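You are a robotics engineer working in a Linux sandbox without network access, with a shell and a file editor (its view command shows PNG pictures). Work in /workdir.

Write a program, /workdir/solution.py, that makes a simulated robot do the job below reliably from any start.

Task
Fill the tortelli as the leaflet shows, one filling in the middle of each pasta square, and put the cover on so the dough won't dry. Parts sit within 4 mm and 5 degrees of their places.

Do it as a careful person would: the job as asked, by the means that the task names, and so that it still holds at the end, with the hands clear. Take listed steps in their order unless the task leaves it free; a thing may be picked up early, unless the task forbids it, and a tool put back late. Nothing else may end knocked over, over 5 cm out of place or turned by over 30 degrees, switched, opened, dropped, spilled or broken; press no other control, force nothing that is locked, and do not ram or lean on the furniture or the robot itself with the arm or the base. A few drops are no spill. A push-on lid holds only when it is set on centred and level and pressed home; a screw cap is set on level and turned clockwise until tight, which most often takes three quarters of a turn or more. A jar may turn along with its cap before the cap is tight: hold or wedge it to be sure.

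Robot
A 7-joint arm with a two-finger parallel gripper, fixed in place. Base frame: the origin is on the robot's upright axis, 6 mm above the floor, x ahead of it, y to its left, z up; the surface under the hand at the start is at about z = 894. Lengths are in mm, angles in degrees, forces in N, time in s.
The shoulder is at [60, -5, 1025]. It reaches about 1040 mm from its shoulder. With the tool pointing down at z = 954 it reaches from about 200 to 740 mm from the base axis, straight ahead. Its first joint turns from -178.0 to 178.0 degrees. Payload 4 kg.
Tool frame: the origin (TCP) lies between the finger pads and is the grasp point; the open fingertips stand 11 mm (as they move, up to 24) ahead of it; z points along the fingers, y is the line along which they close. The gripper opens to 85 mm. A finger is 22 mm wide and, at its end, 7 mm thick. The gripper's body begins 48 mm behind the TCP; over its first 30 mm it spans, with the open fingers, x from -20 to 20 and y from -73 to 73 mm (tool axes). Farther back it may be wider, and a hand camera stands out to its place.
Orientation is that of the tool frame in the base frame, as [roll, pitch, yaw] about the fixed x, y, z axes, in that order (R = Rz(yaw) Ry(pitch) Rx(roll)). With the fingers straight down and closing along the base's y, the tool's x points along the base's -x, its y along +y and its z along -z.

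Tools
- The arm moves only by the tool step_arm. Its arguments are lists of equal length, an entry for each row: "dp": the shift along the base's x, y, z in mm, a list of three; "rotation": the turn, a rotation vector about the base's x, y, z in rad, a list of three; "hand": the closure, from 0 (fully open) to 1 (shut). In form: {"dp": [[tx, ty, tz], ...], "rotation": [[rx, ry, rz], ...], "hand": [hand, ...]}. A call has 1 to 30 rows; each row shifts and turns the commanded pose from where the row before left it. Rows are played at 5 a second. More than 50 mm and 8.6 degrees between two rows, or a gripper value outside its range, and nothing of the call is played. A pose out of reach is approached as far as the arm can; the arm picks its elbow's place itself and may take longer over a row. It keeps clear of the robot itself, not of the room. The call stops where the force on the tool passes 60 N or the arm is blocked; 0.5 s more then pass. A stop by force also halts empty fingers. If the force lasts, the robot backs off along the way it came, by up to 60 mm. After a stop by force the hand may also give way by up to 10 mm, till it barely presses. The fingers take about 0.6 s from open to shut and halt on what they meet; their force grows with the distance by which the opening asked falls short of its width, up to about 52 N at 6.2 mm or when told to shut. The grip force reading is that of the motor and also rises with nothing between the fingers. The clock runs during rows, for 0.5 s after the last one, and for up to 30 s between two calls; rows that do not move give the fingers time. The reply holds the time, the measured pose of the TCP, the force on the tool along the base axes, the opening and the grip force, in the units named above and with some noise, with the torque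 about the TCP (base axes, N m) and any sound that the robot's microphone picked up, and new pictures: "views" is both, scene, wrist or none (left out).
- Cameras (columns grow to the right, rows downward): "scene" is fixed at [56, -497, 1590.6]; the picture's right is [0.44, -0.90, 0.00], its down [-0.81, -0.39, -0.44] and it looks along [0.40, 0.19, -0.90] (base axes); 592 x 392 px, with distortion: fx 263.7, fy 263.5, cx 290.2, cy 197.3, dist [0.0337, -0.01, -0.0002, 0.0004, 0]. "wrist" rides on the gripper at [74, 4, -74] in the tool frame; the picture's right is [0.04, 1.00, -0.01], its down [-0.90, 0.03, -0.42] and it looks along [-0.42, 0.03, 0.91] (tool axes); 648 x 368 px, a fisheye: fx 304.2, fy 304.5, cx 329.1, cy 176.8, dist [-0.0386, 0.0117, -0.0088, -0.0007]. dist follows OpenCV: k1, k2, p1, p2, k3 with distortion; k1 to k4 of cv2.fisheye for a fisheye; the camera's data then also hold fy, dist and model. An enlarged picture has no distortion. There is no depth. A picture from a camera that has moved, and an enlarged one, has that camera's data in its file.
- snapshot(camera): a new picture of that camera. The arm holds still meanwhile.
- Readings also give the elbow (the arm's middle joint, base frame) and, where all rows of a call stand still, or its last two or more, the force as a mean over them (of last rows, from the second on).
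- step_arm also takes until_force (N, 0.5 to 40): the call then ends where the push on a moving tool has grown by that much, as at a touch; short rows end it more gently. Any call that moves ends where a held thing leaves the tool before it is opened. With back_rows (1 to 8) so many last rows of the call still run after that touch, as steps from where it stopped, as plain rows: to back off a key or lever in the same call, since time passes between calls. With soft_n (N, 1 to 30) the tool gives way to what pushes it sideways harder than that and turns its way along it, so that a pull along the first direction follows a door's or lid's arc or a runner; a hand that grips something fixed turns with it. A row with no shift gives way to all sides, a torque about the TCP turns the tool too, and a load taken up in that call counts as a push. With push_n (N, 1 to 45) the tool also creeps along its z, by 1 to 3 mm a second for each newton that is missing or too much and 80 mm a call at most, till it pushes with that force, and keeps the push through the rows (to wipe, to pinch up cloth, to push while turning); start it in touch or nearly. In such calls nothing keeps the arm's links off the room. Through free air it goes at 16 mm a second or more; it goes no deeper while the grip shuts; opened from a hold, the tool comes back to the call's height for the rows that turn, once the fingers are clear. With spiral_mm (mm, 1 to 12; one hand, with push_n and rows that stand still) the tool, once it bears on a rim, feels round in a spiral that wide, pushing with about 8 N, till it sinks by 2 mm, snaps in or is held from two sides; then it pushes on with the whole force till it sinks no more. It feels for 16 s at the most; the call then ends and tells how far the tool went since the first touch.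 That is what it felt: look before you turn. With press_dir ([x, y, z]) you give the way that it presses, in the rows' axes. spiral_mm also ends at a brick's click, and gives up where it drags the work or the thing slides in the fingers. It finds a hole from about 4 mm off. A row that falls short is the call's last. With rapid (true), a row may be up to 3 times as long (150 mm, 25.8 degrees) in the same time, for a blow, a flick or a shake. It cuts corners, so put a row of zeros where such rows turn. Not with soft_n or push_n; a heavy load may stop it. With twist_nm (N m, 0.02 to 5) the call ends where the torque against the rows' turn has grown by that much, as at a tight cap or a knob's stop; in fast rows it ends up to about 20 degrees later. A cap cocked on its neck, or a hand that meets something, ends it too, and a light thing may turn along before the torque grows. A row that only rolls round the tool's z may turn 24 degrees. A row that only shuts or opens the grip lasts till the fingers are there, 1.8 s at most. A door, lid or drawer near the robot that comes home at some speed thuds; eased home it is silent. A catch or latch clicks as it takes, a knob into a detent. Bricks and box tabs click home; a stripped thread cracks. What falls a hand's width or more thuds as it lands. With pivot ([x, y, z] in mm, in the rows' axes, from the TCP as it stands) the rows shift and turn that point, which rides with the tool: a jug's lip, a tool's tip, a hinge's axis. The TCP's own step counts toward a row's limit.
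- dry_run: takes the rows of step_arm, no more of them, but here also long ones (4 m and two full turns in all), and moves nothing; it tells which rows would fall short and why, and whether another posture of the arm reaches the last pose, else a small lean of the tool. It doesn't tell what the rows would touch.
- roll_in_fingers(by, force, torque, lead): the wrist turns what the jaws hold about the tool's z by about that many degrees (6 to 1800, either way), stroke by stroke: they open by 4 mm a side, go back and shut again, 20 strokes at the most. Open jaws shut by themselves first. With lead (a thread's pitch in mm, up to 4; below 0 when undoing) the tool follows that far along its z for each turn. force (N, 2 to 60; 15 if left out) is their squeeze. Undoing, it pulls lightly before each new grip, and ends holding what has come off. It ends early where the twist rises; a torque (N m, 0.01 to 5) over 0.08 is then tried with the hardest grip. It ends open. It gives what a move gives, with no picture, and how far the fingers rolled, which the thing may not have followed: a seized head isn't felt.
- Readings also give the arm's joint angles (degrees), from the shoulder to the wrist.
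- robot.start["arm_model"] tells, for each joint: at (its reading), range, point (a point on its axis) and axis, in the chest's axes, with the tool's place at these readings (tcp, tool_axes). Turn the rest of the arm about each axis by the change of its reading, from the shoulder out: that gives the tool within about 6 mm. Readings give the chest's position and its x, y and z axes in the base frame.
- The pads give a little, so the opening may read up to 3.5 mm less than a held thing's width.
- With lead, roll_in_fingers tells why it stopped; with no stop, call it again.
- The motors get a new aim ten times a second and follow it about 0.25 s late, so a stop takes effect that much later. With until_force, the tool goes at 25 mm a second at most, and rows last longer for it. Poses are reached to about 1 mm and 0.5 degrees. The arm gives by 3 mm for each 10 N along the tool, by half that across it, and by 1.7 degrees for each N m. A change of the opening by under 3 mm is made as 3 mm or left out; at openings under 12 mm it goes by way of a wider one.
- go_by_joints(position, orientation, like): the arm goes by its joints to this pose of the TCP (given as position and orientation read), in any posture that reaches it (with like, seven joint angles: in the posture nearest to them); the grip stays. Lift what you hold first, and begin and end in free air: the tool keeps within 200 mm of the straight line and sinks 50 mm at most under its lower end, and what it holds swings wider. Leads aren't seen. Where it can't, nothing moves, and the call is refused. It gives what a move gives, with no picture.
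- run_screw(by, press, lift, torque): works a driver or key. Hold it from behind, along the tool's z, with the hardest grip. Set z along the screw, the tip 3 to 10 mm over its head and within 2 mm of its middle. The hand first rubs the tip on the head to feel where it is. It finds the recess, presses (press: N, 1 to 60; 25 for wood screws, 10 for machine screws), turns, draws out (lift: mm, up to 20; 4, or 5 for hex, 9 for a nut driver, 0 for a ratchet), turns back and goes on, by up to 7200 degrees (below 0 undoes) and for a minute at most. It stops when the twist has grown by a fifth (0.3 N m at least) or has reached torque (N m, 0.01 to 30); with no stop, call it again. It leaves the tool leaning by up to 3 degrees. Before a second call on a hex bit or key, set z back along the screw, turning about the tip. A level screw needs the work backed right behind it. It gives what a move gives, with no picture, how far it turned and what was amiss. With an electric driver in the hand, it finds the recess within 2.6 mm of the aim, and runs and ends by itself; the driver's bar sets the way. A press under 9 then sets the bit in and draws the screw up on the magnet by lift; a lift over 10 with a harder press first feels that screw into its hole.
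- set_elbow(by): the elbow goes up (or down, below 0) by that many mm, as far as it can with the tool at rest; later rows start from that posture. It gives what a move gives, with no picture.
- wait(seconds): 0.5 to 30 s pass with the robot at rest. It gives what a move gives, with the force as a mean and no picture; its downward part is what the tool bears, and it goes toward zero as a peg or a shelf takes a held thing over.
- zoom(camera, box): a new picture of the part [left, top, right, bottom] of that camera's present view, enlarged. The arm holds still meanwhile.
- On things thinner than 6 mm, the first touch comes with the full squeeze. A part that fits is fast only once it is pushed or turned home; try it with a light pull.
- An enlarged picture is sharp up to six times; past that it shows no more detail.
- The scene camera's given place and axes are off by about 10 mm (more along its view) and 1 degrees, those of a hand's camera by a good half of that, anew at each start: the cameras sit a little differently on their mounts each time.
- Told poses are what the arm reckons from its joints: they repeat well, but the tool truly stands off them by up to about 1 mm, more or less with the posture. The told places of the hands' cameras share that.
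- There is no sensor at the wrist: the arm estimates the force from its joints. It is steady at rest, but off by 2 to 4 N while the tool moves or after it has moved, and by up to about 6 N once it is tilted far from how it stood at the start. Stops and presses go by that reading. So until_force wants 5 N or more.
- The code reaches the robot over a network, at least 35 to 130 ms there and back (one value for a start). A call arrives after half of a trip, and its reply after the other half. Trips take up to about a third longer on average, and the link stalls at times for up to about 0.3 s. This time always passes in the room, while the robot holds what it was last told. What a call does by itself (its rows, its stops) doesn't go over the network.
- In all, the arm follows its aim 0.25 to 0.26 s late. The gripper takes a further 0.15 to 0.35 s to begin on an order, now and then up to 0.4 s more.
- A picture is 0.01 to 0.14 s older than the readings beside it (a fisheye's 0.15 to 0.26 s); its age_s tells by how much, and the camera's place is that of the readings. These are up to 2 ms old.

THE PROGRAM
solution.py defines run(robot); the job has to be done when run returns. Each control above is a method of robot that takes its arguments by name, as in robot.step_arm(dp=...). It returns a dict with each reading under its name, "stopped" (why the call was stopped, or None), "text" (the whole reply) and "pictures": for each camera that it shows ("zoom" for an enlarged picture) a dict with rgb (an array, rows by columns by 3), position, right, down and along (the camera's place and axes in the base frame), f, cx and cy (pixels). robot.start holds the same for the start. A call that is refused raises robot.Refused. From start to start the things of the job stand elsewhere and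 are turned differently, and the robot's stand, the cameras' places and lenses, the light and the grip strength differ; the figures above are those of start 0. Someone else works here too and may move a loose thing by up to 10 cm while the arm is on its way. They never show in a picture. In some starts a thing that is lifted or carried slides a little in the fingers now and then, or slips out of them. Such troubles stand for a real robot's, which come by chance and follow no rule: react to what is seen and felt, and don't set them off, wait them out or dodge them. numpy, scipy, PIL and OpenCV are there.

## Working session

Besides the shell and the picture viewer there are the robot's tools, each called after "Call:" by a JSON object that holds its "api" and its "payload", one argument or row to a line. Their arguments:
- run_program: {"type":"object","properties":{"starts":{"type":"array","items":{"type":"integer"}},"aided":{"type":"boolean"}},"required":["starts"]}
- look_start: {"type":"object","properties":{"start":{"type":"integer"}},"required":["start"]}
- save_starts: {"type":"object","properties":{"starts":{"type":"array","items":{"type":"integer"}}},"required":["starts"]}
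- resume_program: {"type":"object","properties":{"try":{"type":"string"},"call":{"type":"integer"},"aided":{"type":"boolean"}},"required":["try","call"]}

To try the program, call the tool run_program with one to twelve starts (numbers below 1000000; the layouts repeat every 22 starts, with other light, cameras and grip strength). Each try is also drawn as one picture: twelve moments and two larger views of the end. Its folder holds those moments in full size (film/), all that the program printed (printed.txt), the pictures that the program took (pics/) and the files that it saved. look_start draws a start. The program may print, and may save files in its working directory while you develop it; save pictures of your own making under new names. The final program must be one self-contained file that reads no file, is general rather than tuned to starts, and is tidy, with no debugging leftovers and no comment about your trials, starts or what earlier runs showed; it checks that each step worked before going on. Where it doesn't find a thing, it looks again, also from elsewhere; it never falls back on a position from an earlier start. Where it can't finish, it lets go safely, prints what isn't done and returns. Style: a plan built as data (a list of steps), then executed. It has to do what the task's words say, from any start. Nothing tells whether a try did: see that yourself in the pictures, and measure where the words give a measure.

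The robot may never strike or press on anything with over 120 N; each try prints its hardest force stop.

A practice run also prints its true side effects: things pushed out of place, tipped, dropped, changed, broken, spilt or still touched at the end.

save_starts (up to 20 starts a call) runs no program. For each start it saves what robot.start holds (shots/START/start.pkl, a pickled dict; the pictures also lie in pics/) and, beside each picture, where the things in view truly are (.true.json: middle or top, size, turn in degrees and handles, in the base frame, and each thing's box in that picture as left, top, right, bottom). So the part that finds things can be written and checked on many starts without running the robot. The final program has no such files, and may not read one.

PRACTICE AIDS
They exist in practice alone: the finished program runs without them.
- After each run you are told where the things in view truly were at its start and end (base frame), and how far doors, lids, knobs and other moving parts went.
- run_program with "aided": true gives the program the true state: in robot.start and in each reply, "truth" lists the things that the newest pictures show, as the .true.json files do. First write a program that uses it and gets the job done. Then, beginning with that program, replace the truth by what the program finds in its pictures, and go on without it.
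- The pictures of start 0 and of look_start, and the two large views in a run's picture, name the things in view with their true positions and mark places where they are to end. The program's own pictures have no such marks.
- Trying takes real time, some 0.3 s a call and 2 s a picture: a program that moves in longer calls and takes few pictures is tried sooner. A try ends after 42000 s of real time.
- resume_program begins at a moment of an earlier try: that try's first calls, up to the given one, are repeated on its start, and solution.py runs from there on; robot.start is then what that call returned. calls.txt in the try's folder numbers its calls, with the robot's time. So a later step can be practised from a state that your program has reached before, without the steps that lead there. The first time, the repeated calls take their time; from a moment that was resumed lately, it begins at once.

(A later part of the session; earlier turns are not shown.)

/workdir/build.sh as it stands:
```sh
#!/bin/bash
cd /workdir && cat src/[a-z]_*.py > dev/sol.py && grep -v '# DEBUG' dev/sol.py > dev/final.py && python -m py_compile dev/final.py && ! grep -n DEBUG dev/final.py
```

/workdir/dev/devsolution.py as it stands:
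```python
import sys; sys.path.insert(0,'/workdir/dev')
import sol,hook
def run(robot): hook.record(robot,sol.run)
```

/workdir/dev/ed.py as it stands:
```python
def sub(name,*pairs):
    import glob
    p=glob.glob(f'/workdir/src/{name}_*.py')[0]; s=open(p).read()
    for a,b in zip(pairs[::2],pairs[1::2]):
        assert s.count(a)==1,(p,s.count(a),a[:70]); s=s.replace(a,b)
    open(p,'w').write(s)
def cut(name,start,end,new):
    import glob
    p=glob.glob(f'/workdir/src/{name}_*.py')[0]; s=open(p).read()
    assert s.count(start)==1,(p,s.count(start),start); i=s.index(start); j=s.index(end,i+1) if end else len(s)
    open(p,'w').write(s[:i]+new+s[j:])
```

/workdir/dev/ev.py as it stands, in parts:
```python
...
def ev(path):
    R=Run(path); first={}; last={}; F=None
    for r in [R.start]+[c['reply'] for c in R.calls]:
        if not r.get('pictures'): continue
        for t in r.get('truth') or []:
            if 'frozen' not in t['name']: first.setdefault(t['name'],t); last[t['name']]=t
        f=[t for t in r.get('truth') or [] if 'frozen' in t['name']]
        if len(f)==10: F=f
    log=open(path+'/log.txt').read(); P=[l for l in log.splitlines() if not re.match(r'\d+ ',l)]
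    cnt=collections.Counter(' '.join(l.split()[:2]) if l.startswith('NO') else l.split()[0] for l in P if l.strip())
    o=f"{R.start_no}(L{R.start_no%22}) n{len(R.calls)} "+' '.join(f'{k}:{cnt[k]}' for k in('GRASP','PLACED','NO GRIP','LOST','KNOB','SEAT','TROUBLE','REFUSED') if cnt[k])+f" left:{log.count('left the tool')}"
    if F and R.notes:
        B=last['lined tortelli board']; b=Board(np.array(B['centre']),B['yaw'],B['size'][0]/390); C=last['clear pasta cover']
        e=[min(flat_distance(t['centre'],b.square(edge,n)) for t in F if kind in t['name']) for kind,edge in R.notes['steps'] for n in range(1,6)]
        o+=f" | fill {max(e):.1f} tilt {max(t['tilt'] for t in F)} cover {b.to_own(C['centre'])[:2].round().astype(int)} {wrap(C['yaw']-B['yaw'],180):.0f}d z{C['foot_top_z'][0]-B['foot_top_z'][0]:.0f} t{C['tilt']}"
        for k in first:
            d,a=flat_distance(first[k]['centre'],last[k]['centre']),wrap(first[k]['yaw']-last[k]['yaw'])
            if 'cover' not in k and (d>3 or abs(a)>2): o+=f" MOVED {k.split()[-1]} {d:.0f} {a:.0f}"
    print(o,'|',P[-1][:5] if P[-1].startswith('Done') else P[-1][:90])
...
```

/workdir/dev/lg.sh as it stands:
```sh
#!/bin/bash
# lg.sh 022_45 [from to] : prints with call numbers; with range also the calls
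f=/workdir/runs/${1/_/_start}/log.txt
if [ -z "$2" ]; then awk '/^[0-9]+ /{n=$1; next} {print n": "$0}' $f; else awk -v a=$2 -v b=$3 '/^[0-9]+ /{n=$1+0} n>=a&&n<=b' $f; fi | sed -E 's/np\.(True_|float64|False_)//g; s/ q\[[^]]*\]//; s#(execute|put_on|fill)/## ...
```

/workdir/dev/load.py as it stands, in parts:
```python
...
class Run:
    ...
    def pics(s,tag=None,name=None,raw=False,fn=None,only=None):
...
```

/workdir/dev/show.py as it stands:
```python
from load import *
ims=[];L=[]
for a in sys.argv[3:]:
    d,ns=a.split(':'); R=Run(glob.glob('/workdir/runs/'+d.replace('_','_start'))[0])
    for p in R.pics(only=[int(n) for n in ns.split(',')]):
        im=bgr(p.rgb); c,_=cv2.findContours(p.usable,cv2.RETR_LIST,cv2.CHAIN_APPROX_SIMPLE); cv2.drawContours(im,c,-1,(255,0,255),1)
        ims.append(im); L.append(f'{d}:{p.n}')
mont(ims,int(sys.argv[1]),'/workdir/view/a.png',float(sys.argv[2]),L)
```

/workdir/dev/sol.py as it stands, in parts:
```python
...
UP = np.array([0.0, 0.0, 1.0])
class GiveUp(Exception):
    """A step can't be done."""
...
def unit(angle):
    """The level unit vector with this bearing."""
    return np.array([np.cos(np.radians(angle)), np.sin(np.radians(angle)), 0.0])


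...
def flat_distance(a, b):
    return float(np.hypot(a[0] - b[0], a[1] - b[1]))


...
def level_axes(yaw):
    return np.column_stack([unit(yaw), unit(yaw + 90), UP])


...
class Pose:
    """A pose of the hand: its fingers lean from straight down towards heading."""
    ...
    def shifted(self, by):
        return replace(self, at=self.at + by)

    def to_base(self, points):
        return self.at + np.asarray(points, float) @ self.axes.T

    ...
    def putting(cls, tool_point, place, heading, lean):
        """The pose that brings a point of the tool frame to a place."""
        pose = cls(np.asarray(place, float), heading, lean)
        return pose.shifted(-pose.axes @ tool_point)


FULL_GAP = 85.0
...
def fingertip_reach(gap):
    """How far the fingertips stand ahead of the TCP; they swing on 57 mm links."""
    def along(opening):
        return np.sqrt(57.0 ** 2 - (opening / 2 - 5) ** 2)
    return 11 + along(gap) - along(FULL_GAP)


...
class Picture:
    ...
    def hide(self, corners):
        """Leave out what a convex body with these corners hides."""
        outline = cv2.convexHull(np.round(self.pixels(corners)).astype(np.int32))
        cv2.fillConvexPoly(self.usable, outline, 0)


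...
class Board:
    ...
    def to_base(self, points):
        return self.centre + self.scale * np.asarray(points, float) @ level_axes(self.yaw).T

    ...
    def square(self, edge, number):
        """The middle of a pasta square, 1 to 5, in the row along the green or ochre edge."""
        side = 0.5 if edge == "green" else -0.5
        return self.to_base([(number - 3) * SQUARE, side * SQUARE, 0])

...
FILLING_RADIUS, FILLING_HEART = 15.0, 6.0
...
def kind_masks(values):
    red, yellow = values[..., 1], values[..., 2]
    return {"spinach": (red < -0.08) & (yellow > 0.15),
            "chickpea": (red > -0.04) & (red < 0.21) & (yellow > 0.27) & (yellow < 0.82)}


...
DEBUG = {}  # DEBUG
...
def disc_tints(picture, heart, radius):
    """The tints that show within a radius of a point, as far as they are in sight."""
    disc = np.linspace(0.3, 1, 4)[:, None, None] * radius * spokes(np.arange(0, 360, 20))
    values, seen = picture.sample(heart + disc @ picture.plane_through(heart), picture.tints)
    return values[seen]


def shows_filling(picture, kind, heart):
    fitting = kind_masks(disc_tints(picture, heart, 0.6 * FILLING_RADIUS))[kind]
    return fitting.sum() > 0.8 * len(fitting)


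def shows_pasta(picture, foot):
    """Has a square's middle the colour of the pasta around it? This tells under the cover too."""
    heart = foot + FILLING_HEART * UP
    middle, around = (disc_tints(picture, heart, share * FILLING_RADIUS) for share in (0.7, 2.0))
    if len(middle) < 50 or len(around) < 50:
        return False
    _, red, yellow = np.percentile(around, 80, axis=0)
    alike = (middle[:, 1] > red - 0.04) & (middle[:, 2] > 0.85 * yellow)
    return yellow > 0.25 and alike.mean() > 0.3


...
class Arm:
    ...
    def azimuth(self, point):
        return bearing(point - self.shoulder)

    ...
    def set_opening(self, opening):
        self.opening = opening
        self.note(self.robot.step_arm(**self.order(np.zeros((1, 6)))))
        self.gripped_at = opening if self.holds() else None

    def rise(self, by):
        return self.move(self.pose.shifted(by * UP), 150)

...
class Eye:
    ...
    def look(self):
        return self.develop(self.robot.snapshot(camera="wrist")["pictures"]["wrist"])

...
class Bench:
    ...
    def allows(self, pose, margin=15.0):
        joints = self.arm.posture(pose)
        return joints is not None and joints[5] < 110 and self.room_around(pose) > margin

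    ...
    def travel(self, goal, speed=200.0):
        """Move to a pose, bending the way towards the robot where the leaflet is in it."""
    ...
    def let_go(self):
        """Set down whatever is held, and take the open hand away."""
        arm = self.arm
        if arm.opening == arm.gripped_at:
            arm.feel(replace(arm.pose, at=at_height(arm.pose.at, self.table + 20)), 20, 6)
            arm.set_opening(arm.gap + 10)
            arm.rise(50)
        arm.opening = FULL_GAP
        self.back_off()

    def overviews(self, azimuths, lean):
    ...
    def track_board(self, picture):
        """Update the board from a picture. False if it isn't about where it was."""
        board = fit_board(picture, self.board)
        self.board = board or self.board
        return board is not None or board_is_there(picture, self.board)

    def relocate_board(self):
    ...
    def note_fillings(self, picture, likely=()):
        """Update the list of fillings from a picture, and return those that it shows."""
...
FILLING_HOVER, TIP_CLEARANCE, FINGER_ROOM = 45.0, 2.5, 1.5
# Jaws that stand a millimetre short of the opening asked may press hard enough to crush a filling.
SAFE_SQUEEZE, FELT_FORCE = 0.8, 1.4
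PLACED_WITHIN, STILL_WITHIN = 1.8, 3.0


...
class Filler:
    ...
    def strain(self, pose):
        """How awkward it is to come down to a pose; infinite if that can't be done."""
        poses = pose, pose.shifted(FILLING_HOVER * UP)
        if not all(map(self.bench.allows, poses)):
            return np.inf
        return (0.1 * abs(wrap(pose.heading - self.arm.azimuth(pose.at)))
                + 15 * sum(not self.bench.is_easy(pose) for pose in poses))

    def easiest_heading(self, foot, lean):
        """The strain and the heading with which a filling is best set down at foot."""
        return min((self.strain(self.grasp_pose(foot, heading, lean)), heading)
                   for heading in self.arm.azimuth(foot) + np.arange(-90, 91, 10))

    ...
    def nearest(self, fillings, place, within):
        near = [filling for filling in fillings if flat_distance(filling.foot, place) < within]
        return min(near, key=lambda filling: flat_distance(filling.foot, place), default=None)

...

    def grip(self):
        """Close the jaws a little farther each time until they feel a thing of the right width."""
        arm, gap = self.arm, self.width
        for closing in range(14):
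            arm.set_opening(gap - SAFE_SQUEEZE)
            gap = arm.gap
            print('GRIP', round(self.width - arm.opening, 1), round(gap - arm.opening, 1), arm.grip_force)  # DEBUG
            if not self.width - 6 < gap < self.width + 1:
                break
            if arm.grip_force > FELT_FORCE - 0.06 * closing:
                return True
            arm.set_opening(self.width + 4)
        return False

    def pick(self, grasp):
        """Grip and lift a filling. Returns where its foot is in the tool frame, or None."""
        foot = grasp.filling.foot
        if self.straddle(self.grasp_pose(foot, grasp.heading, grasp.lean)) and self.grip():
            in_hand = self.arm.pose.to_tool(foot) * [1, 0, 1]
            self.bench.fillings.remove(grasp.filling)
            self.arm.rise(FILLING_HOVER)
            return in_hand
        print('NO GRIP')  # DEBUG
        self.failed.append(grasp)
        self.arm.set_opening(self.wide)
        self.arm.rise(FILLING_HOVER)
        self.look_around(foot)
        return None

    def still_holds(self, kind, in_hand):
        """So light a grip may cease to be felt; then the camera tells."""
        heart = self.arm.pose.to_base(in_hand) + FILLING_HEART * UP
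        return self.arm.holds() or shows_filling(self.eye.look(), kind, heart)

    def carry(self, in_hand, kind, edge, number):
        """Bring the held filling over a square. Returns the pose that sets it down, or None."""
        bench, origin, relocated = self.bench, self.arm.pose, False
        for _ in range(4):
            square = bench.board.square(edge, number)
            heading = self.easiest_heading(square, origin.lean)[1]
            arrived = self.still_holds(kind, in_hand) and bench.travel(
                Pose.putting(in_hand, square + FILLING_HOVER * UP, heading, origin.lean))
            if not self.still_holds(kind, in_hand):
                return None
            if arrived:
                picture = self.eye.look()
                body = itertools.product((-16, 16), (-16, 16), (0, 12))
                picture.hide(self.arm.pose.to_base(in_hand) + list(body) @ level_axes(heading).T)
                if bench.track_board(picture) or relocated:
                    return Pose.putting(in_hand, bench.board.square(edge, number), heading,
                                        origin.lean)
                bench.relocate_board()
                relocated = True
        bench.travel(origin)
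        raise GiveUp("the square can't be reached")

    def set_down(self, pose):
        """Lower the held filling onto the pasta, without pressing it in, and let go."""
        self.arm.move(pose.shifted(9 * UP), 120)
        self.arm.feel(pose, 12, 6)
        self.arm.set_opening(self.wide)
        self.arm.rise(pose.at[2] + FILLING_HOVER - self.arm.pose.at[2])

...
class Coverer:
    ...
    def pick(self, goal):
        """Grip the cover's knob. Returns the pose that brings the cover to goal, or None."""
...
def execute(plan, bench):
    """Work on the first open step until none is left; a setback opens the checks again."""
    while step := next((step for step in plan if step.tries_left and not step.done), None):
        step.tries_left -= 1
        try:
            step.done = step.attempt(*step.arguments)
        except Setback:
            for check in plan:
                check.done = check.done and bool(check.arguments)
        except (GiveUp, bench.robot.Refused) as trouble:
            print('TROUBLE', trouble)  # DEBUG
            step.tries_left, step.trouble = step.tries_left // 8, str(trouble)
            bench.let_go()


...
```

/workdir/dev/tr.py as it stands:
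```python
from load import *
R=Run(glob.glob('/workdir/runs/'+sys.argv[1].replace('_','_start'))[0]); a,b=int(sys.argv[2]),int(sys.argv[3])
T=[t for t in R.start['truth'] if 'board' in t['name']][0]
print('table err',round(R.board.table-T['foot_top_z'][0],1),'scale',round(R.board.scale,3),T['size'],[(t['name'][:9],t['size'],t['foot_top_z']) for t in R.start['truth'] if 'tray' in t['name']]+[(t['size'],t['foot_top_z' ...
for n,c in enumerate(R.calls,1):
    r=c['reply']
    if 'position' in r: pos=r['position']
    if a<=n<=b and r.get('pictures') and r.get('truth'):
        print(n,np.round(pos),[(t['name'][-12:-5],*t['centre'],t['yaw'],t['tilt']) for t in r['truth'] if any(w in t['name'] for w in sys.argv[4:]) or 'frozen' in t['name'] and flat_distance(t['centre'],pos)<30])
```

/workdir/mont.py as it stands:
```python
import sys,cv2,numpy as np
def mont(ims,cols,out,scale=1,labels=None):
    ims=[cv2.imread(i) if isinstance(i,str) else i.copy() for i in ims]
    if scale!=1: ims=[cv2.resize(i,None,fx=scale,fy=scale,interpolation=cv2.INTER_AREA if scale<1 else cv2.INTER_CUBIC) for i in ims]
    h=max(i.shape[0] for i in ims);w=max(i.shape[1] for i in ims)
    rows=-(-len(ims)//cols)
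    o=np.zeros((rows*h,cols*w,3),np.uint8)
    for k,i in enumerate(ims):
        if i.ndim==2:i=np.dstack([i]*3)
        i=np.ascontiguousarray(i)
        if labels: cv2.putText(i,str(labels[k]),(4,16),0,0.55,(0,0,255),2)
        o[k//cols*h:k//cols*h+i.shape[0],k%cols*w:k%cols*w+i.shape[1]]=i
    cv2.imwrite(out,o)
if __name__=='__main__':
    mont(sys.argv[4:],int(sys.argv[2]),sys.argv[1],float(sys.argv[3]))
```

```bash
cd /workdir && W=170 dev/lg.sh 025_114 164 189; cd dev; python tr.py 025_114 160 190 zzz | cut -c1-200; cat hook.py | head -50
```

```text
164 set_down/set_opening t223.6 p[492.6,-449.9,939.2] F[0.7,-0.8,1.1] g38.1 
165 set_down/rise/move t225.0 p[492.5,-450.0,984.2] F[0.1,-1.0,1.0] g38.1 
166 look_at/look
PLACED [-2.2  0.1  0. ]
GRASP chickpea ochre 3 [ 491.6 -449.9  912.1] 80 0 0 25
167 approach/travel/move t228.5 p[492.0,-449.9,982.9] F[0.2,-0.7,0.8] g38.1 
168 approach/look_at/look
169 pick/straddle/move t230.2 p[492.4,-449.4,956.5] F[0.1,-0.4,0.8] g38.1 
170 pick/straddle/feel t231.6 p[491.6,-449.8,938.9] F[-0.7,0.5,-0.4] g38.1 
171 pick/grip/set_opening t232.8 p[491.5,-449.7,938.6] F[-0.7,0.4,-0.2] g31.2 
GRIP 0.8 0.5 0.6
172 pick/grip/set_opening t233.9 p[491.5,-449.7,938.6] F[-0.6,0.5,-0.5] g36.0 
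173 pick/grip/set_opening t235.1 p[491.5,-449.7,938.7] F[-0.7,0.3,-0.3] g30.7 
GRIP 1.1 0.3 1.2
174 pick/grip/set_opening t236.3 p[491.6,-449.6,938.7] F[-0.6,0.2,-0.6] g35.5 
175 pick/grip/set_opening t238.6 p[491.5,-449.6,939.1] F[-0.6,0.2,-0.3] g30.1  1: the held thing left the tool; the commanded pose is 
GRIP 1.6 0.2 0.1
176 pick/grip/set_opening t239.8 p[491.6,-449.6,939.1] F[-0.7,0.4,-0.3] g35.2 
177 pick/grip/set_opening t241.0 p[491.5,-449.6,939.1] F[-0.6,0.4,-0.3] g29.1 
GRIP 2.2 -0.2 0.0
178 pick/grip/set_opening t242.2 p[491.6,-449.6,939.1] F[-0.4,0.4,-0.3] g35.2 
179 pick/grip/set_opening t243.5 p[491.6,-449.6,939.1] F[-0.5,0.4,-0.3] g28.0 
GRIP 3.2 -0.3 0.1
180 pick/grip/set_opening t244.7 p[491.5,-449.6,939.1] F[-0.5,0.3,-0.3] g35.2 
181 pick/grip/set_opening t245.9 p[491.6,-449.6,939.1] F[-0.5,0.2,-0.3] g28.0 
GRIP 4.3 0.8 1.3
182 pick/rise/move t247.4 p[492.3,-449.5,983.9] F[0.1,-0.6,0.7] g28.0 
183 carry/travel/move t250.4 p[493.5,-450.6,984.0] F[0.2,-0.9,0.4] g28.0 
184 carry/look
185 set_down/move t252.0 p[493.8,-449.7,948.0] F[0.3,-0.9,-0.4] g28.0 
186 set_down/feel t253.5 p[494.3,-449.3,938.8] F[1.1,-0.7,0.1] g27.5 
187 set_down/set_opening t254.7 p[494.2,-449.3,938.7] F[1.1,-0.8,0.0] g38.4 
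188 set_down/rise/move t256.1 p[493.6,-450.5,984.5] F[0.2,0.5,0.1] g38.4 
189 look_at/look
PLACED [ 0.6 -0.4  0. ]
GRASP chickpea ochre 2 [629.6 -45.5 908.7] -65 0 0 6
table err 0.7 scale 1.014 [392.0, 184.0, 15.0] [('filling t', [162.0, 297.0, 12.0], [904.0, 917.0]), ([31.0, 31.0, 23.0], [908.0, 932.0]), ([31.0, 31.0, 23.0], [908.0, 932.0])]
161 [ 494. -450.  983.] [('kpea fi', 493.0, -449.0, 968.0, 32.0, 0)]
166 [ 492. -450.  984.] [('kpea fi', 492.0, -449.0, 923.0, 31.0, 0)]
168 [ 492. -450.  983.] [('kpea fi', 492.0, -449.0, 923.0, 31.0, 0)]
184 [ 494. -451.  984.] [('kpea fi', 494.0, -451.0, 968.0, -49.0, 0)]
189 [ 494. -450.  984.] [('kpea fi', 494.0, -450.0, 923.0, -49.0, 0)]
"""Development recorder: wraps the robot, logs calls and keeps replies."""
import pickle,numpy as np,io,contextlib,traceback,sys
class Spy:
    def __init__(s,robot):
        s._r=robot; s.start=robot.start; s.Refused=robot.Refused; s.calls=[]; s.tag=''; s.log=open('log.txt','w')
    def __getattr__(s,name):
        def call(**kw):
            st=[f.name for f in traceback.extract_stack() if f.filename.endswith('sol.py') and not f.name.startswith('<')]
            try: r=getattr(s._r,name)(**kw)
            except s.Refused as e: print('REFUSED',name,str(e)[:200],file=s.log); raise
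            s.calls.append(dict(name=name,kw=kw,reply=r,stack=st,tag=s.tag))
            o=f"{len(s.calls)} {'/'.join(st[-4:])}"
            if 'position' in r: o+=f" t{r['time_s']} p{r['position']} q{np.round(r['joint angles']).astype(int).tolist()} F{r['contact_force']} g{r['finger_gap']} {(r['stopped'] or '')[:70]}"+''.join(f' {k}:{v}' for k,v in r.items() if 'sound' in k or 'heard' in k)
            elif name=='dry_run': o+=' '+r['text'][:300]
            print(o.replace(', ',','),file=s.log,flush=True)
            return r
        return call
def record(robot,fn):
    spy=Spy(robot); out=sys.stdout
    import sol
    orig=sol.make_plan
    def mp(b,steps):
        spy.notes=dict(shift=b.eye.shift,turn=b.eye.turn,board=dict(vars(b.board)),leaflet=dict(vars(b.leaflet)),steps=steps); return orig(b,steps)
    sol.make_plan=mp
    try:
        with contextlib.redirect_stdout(spy.log): fn(spy)
        spy.snapshot(camera='scene'); spy.snapshot(camera='wrist')
    except Exception as e:
        traceback.print_exc(file=spy.log); print('EXC',repr(e)[:150])
    finally:
        sol.make_plan=orig; spy.log.close(); pickle.dump(dict(start=robot.start,calls=spy.calls,notes=spy.__dict__.get('notes')),open('data.pkl','wb'))
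```

```bash
cd /workdir && awk '/^[0-9]+ /{n=$1+0} n>=72&&n<=95' runs/025_start112/log.txt | cut -c1-190; cd dev; python tr.py 025_112 76 112 zzz | cut -c1-200
```

```text
72 carry/travel/move/play t101.1 p[582.8,-469.1,984.9] q[-42,61,-2,18,2,96,0] F[-1.5,-0.5,0.3] g27.4 
73 fill/fill/carry/look
74 fill/set_down/move/play t102.6 p[581.1,-469.8,949.3] q[-43,59,-3,28,2,88,0] F[0.3,0.4,1.8] g27.4 
75 fill/set_down/feel/play t104.0 p[581.9,-470.7,940.1] q[-42,59,-2,29,2,86,-1] F[-0.6,0.1,2.3] g27.4 
76 fill/fill/set_down/set_opening t105.0 p[581.8,-470.4,939.0] q[-42,59,-2,30,2,86,-1] F[-0.3,0.8,1.7] g35.1 
77 set_down/rise/move/play t106.3 p[581.8,-470.7,985.6] q[-42,61,-2,18,2,96,0] F[-0.1,0.6,-1.1] g35.1 
78 fill/fill/look_at/look
PLACED [-1.4 -1.3  0. ]
GRASP chickpea green 3 [ 582.8 -472.1  912.2] 0 5 0 27
79 approach/travel/move/play t107.9 p[580.9,-470.7,985.2] q[-42,61,-2,18,2,96,0] F[0.0,0.0,0.0] g35.1 
80 fill/approach/look_at/look
81 pick/straddle/move/play t109.5 p[581.6,-470.5,957.6] q[-43,59,-2,26,2,90,0] F[0.5,0.2,0.9] g35.1 
82 pick/straddle/feel/play t111.1 p[581.1,-470.0,939.8] q[-43,60,-2,29,2,87,-1] F[-0.4,-0.2,1.0] g35.1 
83 fill/pick/grip/set_opening t112.3 p[581.2,-470.2,940.3] q[-43,60,-2,29,2,87,-1] F[-0.1,-0.2,0.8] g27.4 
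GRIP 0.8 0.2 0.8
84 fill/pick/grip/set_opening t113.7 p[581.2,-470.1,940.3] q[-43,60,-2,29,2,87,-1] F[0.0,-0.2,0.8] g32.6 
85 fill/pick/grip/set_opening t114.7 p[581.2,-470.2,940.3] q[-43,60,-2,29,2,87,-1] F[0.0,-0.1,0.8] g27.4 
GRIP 1.4 0.8 2.3
86 pick/rise/move/play t116.1 p[581.6,-470.7,985.0] q[-42,62,-2,16,2,98,0] F[-0.5,-0.2,-1.9] g27.4 
87 carry/travel/move/play t117.5 p[543.6,-436.3,985.5] q[-44,48,-5,45,4,83,-2] F[0.2,-0.1,-0.9] g27.4 
88 carry/travel/move/play t119.0 p[582.6,-470.7,984.5] q[-43,62,-4,15,4,98,-1] F[0.3,0.7,1.1] g27.4 
TROUBLE the square can't be reached
89 execute/let_go/feel/play t122.5 p[581.8,-471.2,937.1] q[-43,60,-4,28,4,87,-1] F[0.5,-0.1,2.1] g27.4 stopped in row 15: the force on the tool changed by as much as was ask
90 run/execute/let_go/set_opening t123.8 p[581.9,-471.2,937.0] q[-43,60,-4,28,4,87,-1] F[0.9,-0.5,1.4] g38.1 
91 let_go/rise/move/play t125.1 p[581.9,-470.9,987.6] q[-43,62,-4,14,3,99,-1] F[0.9,-0.2,-0.2] g38.1 
92 let_go/back_off/move/play t126.6 p[579.5,-468.4,1011.9] q[-42,65,-3,3,3,107,0] F[0.6,0.3,-0.5] g85.1 
93 back_off/overlook/swing/turn_joints t131.0 p[449.0,-349.0,1202.1] q[-44,4,-2,84,1,57,-1] F[1.1,-1.0,0.9] g85.1 
94 let_go/back_off/overlook/rest t132.1 p[449.2,-349.2,1201.7] q[-44,4,-2,84,1,57,-1] F[1.1,-1.0,0.8] g85.1 
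GRASP chickpea green 3 [ 494.3 -134.4  909.6] 0 5 0 2
95 approach/travel/move/play t135.2 p[491.8,-134.0,981.8] q[-26,20,-11,95,4,60,-4] F[-0.6,-0.3,0.1] g34.4 
table err -0.4 scale 0.9 [349.0, 163.0, 13.0] [('filling t', [145.0, 286.0, 12.0], [906.0, 918.0]), ([28.0, 28.0, 21.0], [910.0, 931.0]), ([28.0, 28.0, 21.0], [910.0, 931.0])]
78 [ 582. -471.  986.] [('kpea fi', 583.0, -472.0, 923.0, 159.0, 0)]
80 [ 581. -471.  985.] [('kpea fi', 583.0, -472.0, 923.0, 159.0, 0)]
96 [ 492. -134.  982.] [('kpea fi', 495.0, -134.0, 921.0, -66.0, 0)]
104 [ 584. -469.  984.] [('kpea fi', 584.0, -470.0, 967.0, -90.0, 1), ('kpea fi', 584.0, -473.0, 923.0, 158.0, 0)]
109 [ 583. -471.  985.] [('kpea fi', 584.0, -471.0, 944.0, -88.0, 0), ('kpea fi', 585.0, -472.0, 923.0, 157.0, 0)]
111 [ 434. -144.  981.] [('kpea fi', 436.0, -144.0, 921.0, -117.0, 0)]
```

```bash
cd /workdir/dev && cat > gripdata.py <<'EOF'
import pickle,glob,sys,numpy as np
out=[]
for d in sorted(sum((glob.glob(f'/workdir/runs/{a}_*') for a in sys.argv[1:]),[])):
    D=pickle.load(open(d+'/data.pkl','rb')); W=31.1*D['notes']['board']['scale']
    seq=[]
    for n,c in enumerate(D['calls'],1):
        r=c['reply']
        if 'finger_gap' not in r: continue
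        ask=85*(1-c['kw']['hand'][-1]) if 'hand' in c['kw'] else None
        seq.append(dict(n=n,st=c['stack'],ask=ask,gap=r['finger_gap'],f=r['grip_force'],t=r['time_s'],stop=r.get('stopped'),text=r['text'] if 'grip' in c['stack'] else ''))
    out.append((d,W,seq))
pickle.dump(out,open('/tmp/grip.pkl','wb'))
EOF
python gripdata.py 023 025; cat > /tmp/g1.py <<'EOF'
import pickle,numpy as np,collections
out=pickle.load(open('/tmp/grip.pkl','rb'))
free=[];idle=[];rows=[]
for d,W,seq in out:
    fr=[s['gap']-s['ask'] for s in seq if 'grip' in s['st'] and s['ask']>W+3]
    idl=[s['f'] for s in seq if 'straddle' in s['st']]
    holds=[]
    for i,s in enumerate(seq):
        if 'grip' in s['st'] and s['ask']<W and 'rise' in seq[i+1]['st']:
            h=[x for x in seq[i+1:i+4] if x['ask']==s['ask']]
            holds.append((W-s['ask'],s['gap']-s['ask'],np.mean([x['f'] for x in h]),np.std([x['f'] for x in h],ddof=1) if len(h)>1 else np.nan))
    holds=np.array(holds); rows+=list(holds)
    cl=[s for s in seq if 'grip' in s['st'] and s['ask']<W]
    print(d[-4:],'W %.1f free %.2f+-%.2f idle f %.2f max %.1f | closings %d narrow %.2f hold f %.2f (min %.1f) sd %.2f'%(W,np.mean(fr),np.std(fr),np.mean(idl),max(idl),len(cl),np.median(holds[:,0]-holds[:,1]),np.mean(holds[:,2]),holds[:,2].min(),np.nanmean(holds[:,3])), sorted({s['gap'] for s in cl}))
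rows=np.array(rows)
print('by W-ask: n, gap-ask mean/max, force')
cl=np.array([(W-s['ask'],s['gap']-s['ask'],s['f']) for d,W,seq in out for s in seq if 'grip' in s['st'] and s['ask']<W])
for lo in np.arange(0.7,3,0.25):
    m=(cl[:,0]>=lo)&(cl[:,0]<lo+.25)
    if m.any(): print('%.2f n%d def %.2f sd %.2f max %.2f f %.2f sd %.2f'%(lo,m.sum(),cl[m,1].mean(),cl[m,1].std(),cl[m,1].max(),cl[m,2].mean(),cl[m,2].std()))
print([s['text'] for d,W,seq in out if d.endswith('114') for s in seq if s['n']==175])
EOF
python /tmp/g1.py; cd ..; W=150 dev/lg.sh 025_112 | awk -F: '$1>=277 && $1<=330' | tr '\n' ';' | cut -c1-900
```

```text
t100 W 30.7 free 0.20+-0.41 idle f 0.06 max 0.2 | closings 22 narrow 0.73 hold f 2.15 (min 0.7) sd 0.20 [29.3, 29.5, 30.0, 30.5]
t101 W 29.6 free 0.05+-0.28 idle f 0.08 max 0.2 | closings 32 narrow 1.35 hold f 2.67 (min 1.4) sd 0.23 [27.6, 28.1, 28.3, 28.9, 29.1]
t102 W 30.2 free 0.15+-0.34 idle f 0.07 max 0.2 | closings 26 narrow 1.29 hold f 2.77 (min 1.8) sd 0.21 [28.5, 28.9, 29.2, 29.6, 30.0]
t103 W 31.4 free 0.21+-0.33 idle f 0.04 max 0.1 | closings 22 narrow 0.77 hold f 1.89 (min 1.0) sd 0.23 [29.5, 30.0, 30.5, 30.8, 31.2]
t104 W 30.5 free 0.30+-0.28 idle f 0.07 max 0.2 | closings 42 narrow 0.76 hold f 1.44 (min 1.1) sd 0.31 [28.8, 29.3, 29.5, 30.0]
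t105 W 28.7 free -0.02+-0.34 idle f 0.06 max 0.1 | closings 25 narrow 0.83 hold f 2.43 (min 1.7) sd 0.24 [27.2, 27.5, 28.2, 28.5]
rt45 W 30.1 free 0.01+-0.28 idle f 0.10 max 0.4 | closings 29 narrow 1.38 hold f 1.44 (min 0.0) sd 0.33 [27.3, 28.0, 28.3, 28.7, 29.0, 29.7]
rt47 W 30.1 free 0.14+-0.44 idle f 0.05 max 0.1 | closings 20 narrow 0.78 hold f 1.77 (min 1.3) sd 0.28 [28.4, 28.8, 29.3, 29.5]
t108 W 30.4 free 0.15+-0.34 idle f 0.07 max 0.2 | closings 22 narrow 1.07 hold f 2.30 (min 1.8) sd 0.31 [28.8, 29.2, 29.5, 30.0]
t109 W 31.6 free 0.04+-0.33 idle f 0.08 max 0.2 | closings 20 narrow 0.85 hold f 1.61 (min 0.5) sd 0.24 [30.0, 30.4, 30.8, 31.2]
t110 W 31.3 free 0.10+-0.47 idle f 0.07 max 0.2 | closings 26 narrow 1.34 hold f 1.88 (min 1.2) sd 0.25 [29.1, 29.7, 30.0, 30.3, 30.9, 31.2]
t112 W 28.0 free 0.40+-0.43 idle f 0.07 max 0.2 | closings 41 narrow 0.59 hold f 1.70 (min 1.3) sd 0.32 [26.6, 27.4, 27.8]
t114 W 31.5 free -0.01+-0.31 idle f 0.07 max 0.2 | closings 34 narrow 1.45 hold f 1.68 (min 1.0) sd 0.28 [28.0, 29.1, 29.6, 30.1, 30.4, 30.7, 31.2]
t115 W 31.5 free -0.01+-0.34 idle f 0.07 max 0.1 | closings 29 narrow 1.08 hold f 2.20 (min 1.2) sd 0.29 [29.7, 29.9, 30.4, 30.8, 31.2]
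t116 W 31.8 free 0.23+-0.26 idle f 0.04 max 0.1 | closings 28 narrow 1.37 hold f 1.85 (min 1.2) sd 0.27 [30.0, 30.4, 30.8, 31.2, 31.5]
t117 W 31.3 free 0.22+-0.26 idle f 0.04 max 0.2 | closings 36 narrow 0.88 hold f 1.47 (min 1.0) sd 0.24 [29.6, 30.0, 30.4, 30.8, 31.2]
t118 W 28.8 free 0.04+-0.40 idle f 0.07 max 0.2 | closings 35 narrow 1.32 hold f 1.93 (min 1.2) sd 0.25 [26.9, 27.2, 27.5, 28.2, 28.5]
t119 W 28.4 free 0.26+-0.36 idle f 0.06 max 0.2 | closings 39 narrow 1.33 hold f 1.95 (min 0.6) sd 0.30 [26.4, 26.8, 27.1, 27.6, 28.1]
t120 W 27.7 free 0.09+-0.33 idle f 0.06 max 0.2 | closings 19 narrow 0.65 hold f 2.45 (min 1.3) sd 0.28 [26.5, 26.9, 27.2, 27.5]
t121 W 30.4 free 0.16+-0.29 idle f 0.07 max 0.2 | closings 37 narrow 1.47 hold f 2.05 (min 1.3) sd 0.24 [28.3, 28.9, 29.2, 29.6, 30.0]
by W-ask: n, gap-ask mean/max, force
0.70 n225 def 0.22 sd 0.30 max 0.80 f 0.52 sd 0.54
0.95 n94 def 0.44 sd 0.36 max 0.80 f 0.86 sd 0.84
1.20 n102 def 0.50 sd 0.31 max 0.80 f 1.37 sd 0.73
1.45 n59 def 0.46 sd 0.25 max 0.80 f 1.59 sd 0.83
1.70 n40 def 0.44 sd 0.24 max 0.80 f 1.89 sd 0.73
1.95 n40 def 0.52 sd 0.21 max 0.80 f 2.06 sd 0.80
2.20 n18 def 0.46 sd 0.30 max 0.80 f 1.81 sd 1.01
2.45 n3 def 0.80 sd 0.00 max 0.80 f 1.47 sd 0.25
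2.70 n1 def 0.10 sd 0.00 max 0.10 f 1.30 sd 0.00
["time_s: 238.6\nposition: [491.5, -449.6, 939.1]\norientation: [-180.0, 0.0, 33.9]\ncontact_force: [-0.6, 0.2, -0.3]\nmean force: [-0.57, 0.35, -0.22]\nwrist_torque: [0.04, -0.2, -0.12]\nfinger_gap: 30.1\ngrip_force: 0.1\njoint angles: [-51.8, 49.2, -14.0, 51.6, 10.7, 80.2, 74.5]\nelbow: [252.0, -252.9, 1300.9]\njoints allow a turn about the tool's z of: [280.0, -110.0]\nchest position: [-0.1, 0.1, 1024.8]\nchest axes: [[1.0, 0.0, 0.0], [0.0, 1.0, 0.0], [0.0, 0.0, 1.0]]\nstopped in row 1: the held thing left the tool; the commanded pose is now the measured one"]
277: PLACED [ 0.4 -0.1  0. ];277: GRASP spinach ochre 4 [ 652.9 -100.6  909.6] 10 5 0 6;282: GRIP 0.8 0.6 0.1;284: GRIP 1.0 0.8 0.1;286: GRIP 1.0 0.8 0.1;288: GRIP 1.0 0.8 0.1;290: GRIP 1.0 0.8 0.0;292: GRIP 1.0 0.8 0.0;294: GRIP 1.0 0.8 0.1;296: GRIP 1.0 0.8 0.1;298: GRIP 1.0 0.8 0.0;300: GRIP 1.0 0.8 0.1;302: GRIP 1.0 0.8 0.0;304: GRIP 1.0 0.8 0.1;306: GRIP 1.0 0.8 0.0;308: GRIP 1.0 0.8 0.1;309: NO GRIP;313: GRASP spinach ochre 4 [ 652.6 -101.2  909.6] 35 5 0 9;318: GRIP 0.8 0.6 0.0;320: GRIP 1.0 0.8 0.2;322: GRIP 1.0 0.4 1.9;330: PLACED [-1.1 -0.7  0. ];330: GRASP spinach ochre 3 [564.7 -72.2 909.6] 0 0 0 0;
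```

```bash
cd /workdir/dev && python gripdata.py 022 023 025; cat > /tmp/g2.py <<'EOF'
import pickle,numpy as np,collections
out=pickle.load(open('/tmp/grip.pkl','rb'))
P=[];first=[];allf=[];seqs=[]
for d,W,seq in out:
    cur=[]
    for i,s in enumerate(seq):
        if 'straddle' in s['st']: cur=[]
        if 'grip' in s['st'] and s['ask']<W:
            cur.append((round(W-s['ask'],1),round(W-s['gap'],1),s['f'])); allf.append(s['f'])
            if 'rise' in seq[i+1]['st']:
                h=[x['f'] for x in seq[i+1:i+4] if x['ask']==s['ask']]
                P.append((s['f'],min(h),np.mean(h),d[-7:],s['n'])); seqs.append((d[-4:],cur))
                first.append(next((c[0] for c in cur if c[2]>=0.5),9))
for lo,hi in ((0,1),(1,1.3),(1.3,1.6),(1.6,2),(2,3),(3,9)):
    m=np.array([p[:3] for p in P if lo<=p[0]<hi])
    if len(m): print(lo,hi,len(m),'hold mean %.2f'%m[:,2].mean(),'min pct',np.percentile(m[:,1],[0,5,25,50]).round(1))
print([p for p in P if p[1]<0.45])
print('top forces',sorted(allf)[-15:])
print('first touch W-ask pct',np.percentile(first,[10,25,50,75,90,98]))
f0=np.array([s[0][2] for d,s in seqs if abs(s[0][0]-.8)<.05]); print('first closing force',np.percentile(f0,[25,50,75,90,99,100]))
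for d,s in seqs:
    if len(s)>=5: print(d,' '.join('%.1f/%.1f:%.1f'%c for c in s))
EOF
python /tmp/g2.py | cut -c1-400
```

```text
0 1 1 hold mean 0.63 min pct [0.4 0.4 0.4 0.4]
1 1.3 7 hold mean 1.09 min pct [0.3 0.4 0.6 0.9]
1.3 1.6 49 hold mean 1.36 min pct [0.1 0.4 0.8 1.1]
1.6 2 75 hold mean 1.72 min pct [0.2 0.8 1.1 1.5]
2 3 106 hold mean 2.24 min pct [0.9 1.3 1.7 2. ]
3 9 22 hold mean 2.86 min pct [0.  1.9 2.7 2.7]
[(1.2, 0.3, np.float64(0.3), 'start45', 133), (1.4, 0.4, np.float64(0.45), 'start45', 141), (1.5, 0.4, np.float64(0.8999999999999999), 'start47', 161), (1.6, 0.4, np.float64(0.7333333333333333), 'tart100', 112), (1.4, 0.4, np.float64(1.1333333333333333), 'tart104', 227), (1.3, 0.1, np.float64(0.3), 'start45', 67), (3.3, 0.0, np.float64(0.0), 'start45', 103), (1.6, 0.2, np.float64(0.6), 'start45', 
top forces [3.1, 3.1, 3.2, 3.2, 3.2, 3.2, 3.2, 3.3, 3.3, 3.3, 3.4, 3.4, 3.5, 3.5, 3.9]
first touch W-ask pct [0.8 0.8 1.1 1.4 1.8 2.1]
first closing force [0.1   0.4   0.8   1.4   2.068 2.3  ]
rt44 1.1/0.6:0.0 1.6/1.9:0.1 2.1/1.9:0.0 2.6/2.5:0.1 3.1/2.5:0.1 3.6/3.4:2.0
rt45 1.1/1.5:0.0 1.6/1.5:0.6 2.1/1.9:0.1 2.6/2.6:0.3 3.1/3.3:0.7 3.6/3.3:0.1 4.1/4.3:1.6
t101 0.8/0.7:1.4 1.5/0.7:1.2 1.5/0.7:0.4 1.5/0.7:0.1 1.5/1.3:2.8
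t101 0.8/0.7:0.1 1.5/0.7:0.2 1.5/0.7:0.0 1.5/0.7:0.5 1.5/0.7:0.0 1.5/1.3:0.1 2.1/1.5:2.8
t104 0.8/1.0:0.0 1.8/1.2:0.5 2.0/1.7:1.0 2.5/1.7:1.2 2.5/1.7:1.8
t104 0.8/0.5:0.0 1.3/0.5:0.8 1.3/0.5:0.6 1.3/0.5:1.2 1.3/0.5:0.8 1.3/0.5:1.1
t105 0.8/0.5:1.0 1.3/0.5:0.3 1.3/0.5:1.1 1.3/0.5:0.7 1.3/0.5:0.1 1.3/0.5:0.0 1.3/1.5:1.6
t110 0.8/0.1:0.7 0.9/0.1:0.5 0.9/0.1:0.2 0.9/0.1:0.1 0.9/1.0:1.6
t112 0.8/0.2:0.2 1.0/0.2:0.1 1.0/0.2:0.0 1.0/0.6:0.0 1.4/1.4:2.0
t112 0.8/0.2:1.0 1.0/0.2:0.7 1.0/0.2:0.5 1.0/0.2:0.2 1.0/0.6:2.1
t114 0.8/0.3:0.6 1.1/0.8:1.2 1.6/1.4:0.1 2.2/2.4:0.0 3.2/3.5:0.1 4.3/3.5:1.3
t118 0.8/0.3:0.0 1.1/0.6:0.6 1.4/0.6:0.7 1.4/0.6:0.6 1.4/0.6:0.6 1.4/1.3:2.1
t118 0.8/0.3:0.1 1.1/0.6:1.1 1.4/0.6:0.5 1.4/0.6:1.0 1.4/0.6:0.8 1.4/1.3:2.0
t118 0.8/0.3:0.1 1.1/0.3:0.1 1.1/0.3:0.1 1.1/0.3:0.0 1.1/0.3:0.1 1.1/0.6:0.0 1.4/1.3:1.1
t119 0.8/0.3:0.1 1.1/0.3:0.0 1.1/0.3:0.0 1.1/0.3:0.1 1.1/0.3:0.2 1.1/0.3:0.1 1.1/0.3:0.1 1.1/0.3:0.1 1.1/0.3:0.1 1.1/0.8:0.1 1.6/1.3:0.8
```

```bash
cd /workdir/dev && cat > /tmp/t4.py <<'EOF'
from load import *
res=[]
for d in sorted(glob.glob('/workdir/runs/02[35]_*')):
    R=Run(d); b=R.board
    for p in R.pics(fn='carry',name='snapshot'):
        if 'still_holds' in p.stack: continue
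        tip=p.pose.to_base([0,0,fingertip_reach(p.gap)])
        sq=min((b.square(e,n) for e in('green','ochre') for n in range(1,6)),key=lambda s:flat_distance(s,tip))
        body = itertools.product((-16, 16), (-16, 16), (0, 12))
        p.hide(sq+45*UP + list(body) @ level_axes(p.pose.heading).T)
        heart=sq+FILLING_HEART*UP
        middle, around = (disc_tints(p, heart, share * FILLING_RADIUS) for share in (0.7, 2.0))
        if len(middle)<3: res.append((d[-4:],p.n,round(p.pose.lean),len(middle),len(around),9,0)); continue
        _, red, yellow = np.percentile(around, 80, axis=0)
        alike = (middle[:, 1] > red - 0.04) & (middle[:, 2] > 0.85 * yellow)
        res.append((d[-4:],p.n,round(p.pose.lean),len(middle),len(around),round(float(np.median(middle[:,2])/yellow),2),round(float(alike.mean()),2),round(float(np.median(middle[:,2])),2),{k:round(float(v.mean()),2) for k,v in kind_masks(middle).items()}))
print(len(res),np.percentile([r[3] for r in res],[0,5,25,50,100]))
for r in sorted(res,key=lambda r:r[5])[:8]: print(r)
for r in sorted([r for r in res if len(r)>7],key=lambda r:r[7])[:6]: print(r)
EOF
PYTHONPATH=.:$PYTHONPATH python /tmp/t4.py; python show.py 2 0.9 025_112:73,104,109,130
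```

```text
215 [ 0.   9.7 49.  59.  70. ]
('t112', 104, 5, 52, 41, 0.42, 0.0, 0.49, {'spinach': 0.0, 'chickpea': 1.0})
('t109', 102, 0, 56, 43, 0.71, 0.07, 1.07, {'spinach': 0.0, 'chickpea': 0.05})
('t109', 153, 0, 57, 42, 0.73, 0.04, 1.08, {'spinach': 0.0, 'chickpea': 0.02})
('t109', 181, 0, 59, 44, 0.73, 0.1, 1.11, {'spinach': 0.0, 'chickpea': 0.05})
('t120', 157, 0, 63, 48, 0.74, 0.08, 1.46, {'spinach': 0.0, 'chickpea': 0.0})
('t120', 172, 0, 62, 47, 0.74, 0.15, 1.51, {'spinach': 0.0, 'chickpea': 0.0})
('t103', 192, 0, 62, 46, 0.75, 0.1, 0.99, {'spinach': 0.0, 'chickpea': 0.03})
('t120', 80, 0, 63, 48, 0.75, 0.06, 1.46, {'spinach': 0.0, 'chickpea': 0.0})
('t112', 104, 5, 52, 41, 0.42, 0.0, 0.49, {'spinach': 0.0, 'chickpea': 1.0})
('rt47', 69, 0, 57, 44, 0.87, 0.63, 0.82, {'spinach': 0.0, 'chickpea': 0.0})
('rt47', 144, 0, 59, 45, 0.91, 0.81, 0.82, {'spinach': 0.0, 'chickpea': 0.0})
('rt47', 159, 0, 60, 45, 0.91, 0.85, 0.83, {'spinach': 0.0, 'chickpea': 0.0})
('rt47', 172, 0, 60, 44, 0.86, 0.62, 0.83, {'spinach': 0.0, 'chickpea': 0.0})
('rt47', 84, 0, 57, 44, 0.8, 0.12, 0.84, {'spinach': 0.0, 'chickpea': 0.0})
```

View /workdir/view/a.png

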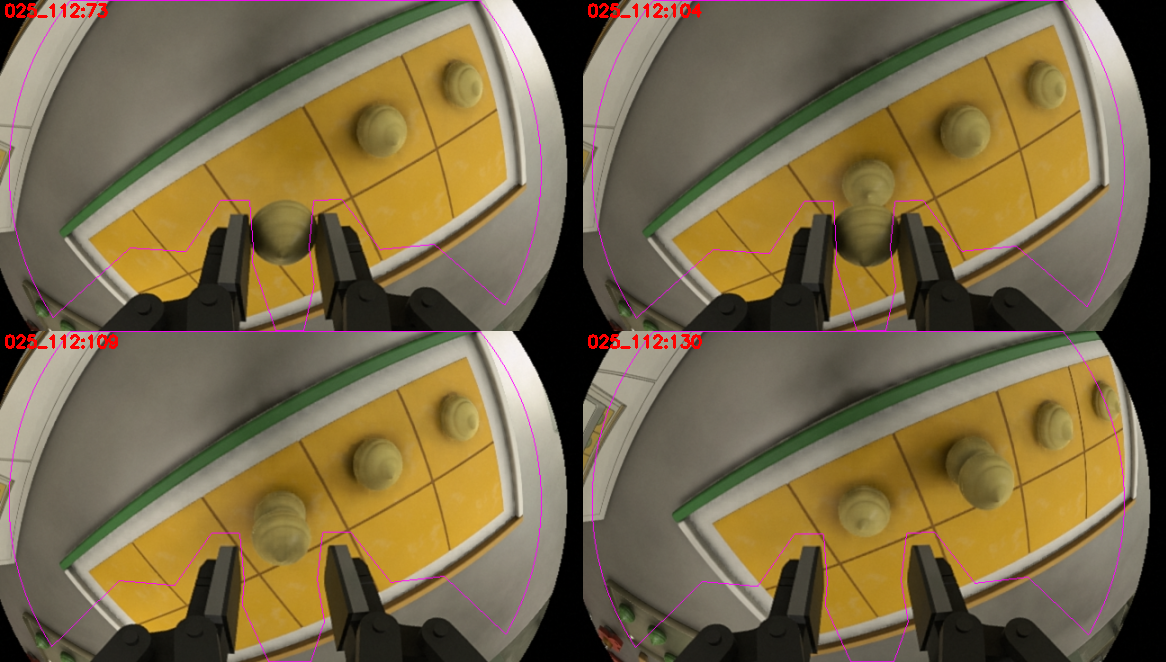

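```bash
cd /workdir/dev && cat > /tmp/e4.py <<'EOF'
from ed import *
sub('i', '''# Jaws that stand a millimetre short of the opening asked may press hard enough to crush a filling.
SAFE_SQUEEZE, FELT_FORCE = 0.8, 1.4
PLACED_WITHIN, STILL_WITHIN = 1.8, 3.0
''', '''# Jaws that are asked for a millimetre less than a filling's width may crush it.
CLOSING_STEP, FELT_FORCE = 0.2, 0.75
PLACED_WITHIN, STILL_WITHIN = 2.3, 3.0
''',
'''        poses = pose, pose.shifted(FILLING_HOVER * UP)
        if not all(map(self.bench.allows, poses)):
            return np.inf
''', '''        poses = pose, pose.shifted(FILLING_HOVER * UP)
        leeway = 4 * unit(self.arm.azimuth(pose.at)) + 2 * UP
        if not all(self.bench.allows(pose.shifted(leeway)) for pose in poses):
            return np.inf
''')
cut('i', '    def grip(self):', '    def pick(self, grasp):', '''    def grip(self):
        """Close the jaws a little farther each time until they feel a thing of the right width."""
        arm, opening = self.arm, self.width - 0.7
        while opening > self.width - 4.5:
            arm.set_opening(opening)
            print('GRIP', round(self.width - arm.opening, 1), round(arm.gap - arm.opening, 1), arm.grip_force)  # DEBUG
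            if arm.grip_force > FELT_FORCE:
                return arm.gap < self.width + 1
            opening -= CLOSING_STEP / 2 if arm.holds() else CLOSING_STEP
            arm.set_opening(self.width + 4)
        return False

''')
cut('i', '    def carry(self', '    def set_down(self', '''    def sees_free_square(self, in_hand, square):
        """Does a look past the held filling show the board in its place and the square empty?"""
        picture, pose = self.eye.look(), self.arm.pose
        body = list(itertools.product((-16, 16), (-16, 16), (0, 12)))
        picture.hide(pose.to_base(in_hand) + body @ level_axes(pose.heading).T)
        return self.bench.track_board(picture) and not kind_shown(picture, square)

    def carry(self, in_hand, kind, edge, number):
        """Bring the held filling over a square. Returns the pose that sets it down, or None."""
        bench, origin, looked_again = self.bench, self.arm.pose, False
        for _ in range(4):
            square = bench.board.square(edge, number)
            if looked_again and self.nearest(bench.fillings, square, self.width):
                break
            heading = self.easiest_heading(square, origin.lean)[1]
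            arrived = self.still_holds(kind, in_hand) and bench.travel(
                Pose.putting(in_hand, square + FILLING_HOVER * UP, heading, origin.lean))
            if not self.still_holds(kind, in_hand):
                return None
            if not arrived:
                continue
            if self.sees_free_square(in_hand, square) or looked_again:
                return Pose.putting(in_hand, bench.board.square(edge, number), heading, origin.lean)
            print('LOOKAGAIN')  # DEBUG
            bench.relocate_board()
            looked_again = True
        bench.travel(origin)
        raise GiveUp("the square is taken or out of reach")

''')
sub('i', '''        heart = self.arm.pose.to_base(in_hand) + FILLING_HEART * UP
        return self.arm.holds() or shows_filling(self.eye.look(), kind, heart)
''', '''        foot = self.arm.pose.to_base(in_hand)
        return self.arm.holds() or kind_shown(self.eye.look(), foot) == kind
''')
cut('e', 'def shows_filling', 'def shows_pasta', '''def kind_shown(picture, foot):
    """The kind of filling whose colour shows over a place, or None."""
    seen = disc_tints(picture, foot + FILLING_HEART * UP, 0.6 * FILLING_RADIUS)
    return next((kind for kind, fits in kind_masks(seen).items()
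                 if fits.sum() > 0.8 * max(len(seen), 15)), None)


''')
sub('h', '''            arm.rise(50)
        arm.opening = FULL_GAP
''', '''            arm.rise(50)
            self.note_fillings(self.eye.look())
        arm.opening = FULL_GAP
''')
sub('k', "step.tries_left // 8", "step.tries_left // 4")
EOF
PYTHONPATH=.:$PYTHONPATH python /tmp/e4.py; sed -i "s/'TROUBLE','REFUSED'/'TROUBLE','REFUSED','LOOKAGAIN','UNDERCOVER','GRIP'/" ev.py; cd ..; ./build.sh; awk 'length>100 {print FILENAME": "FNR": "$0}' dev/final.py; grep -n "shows_filling\|SAFE_SQUEEZE" dev/sol.py; cp dev/devsolution.py solution.py
```

```text
(no output)
```

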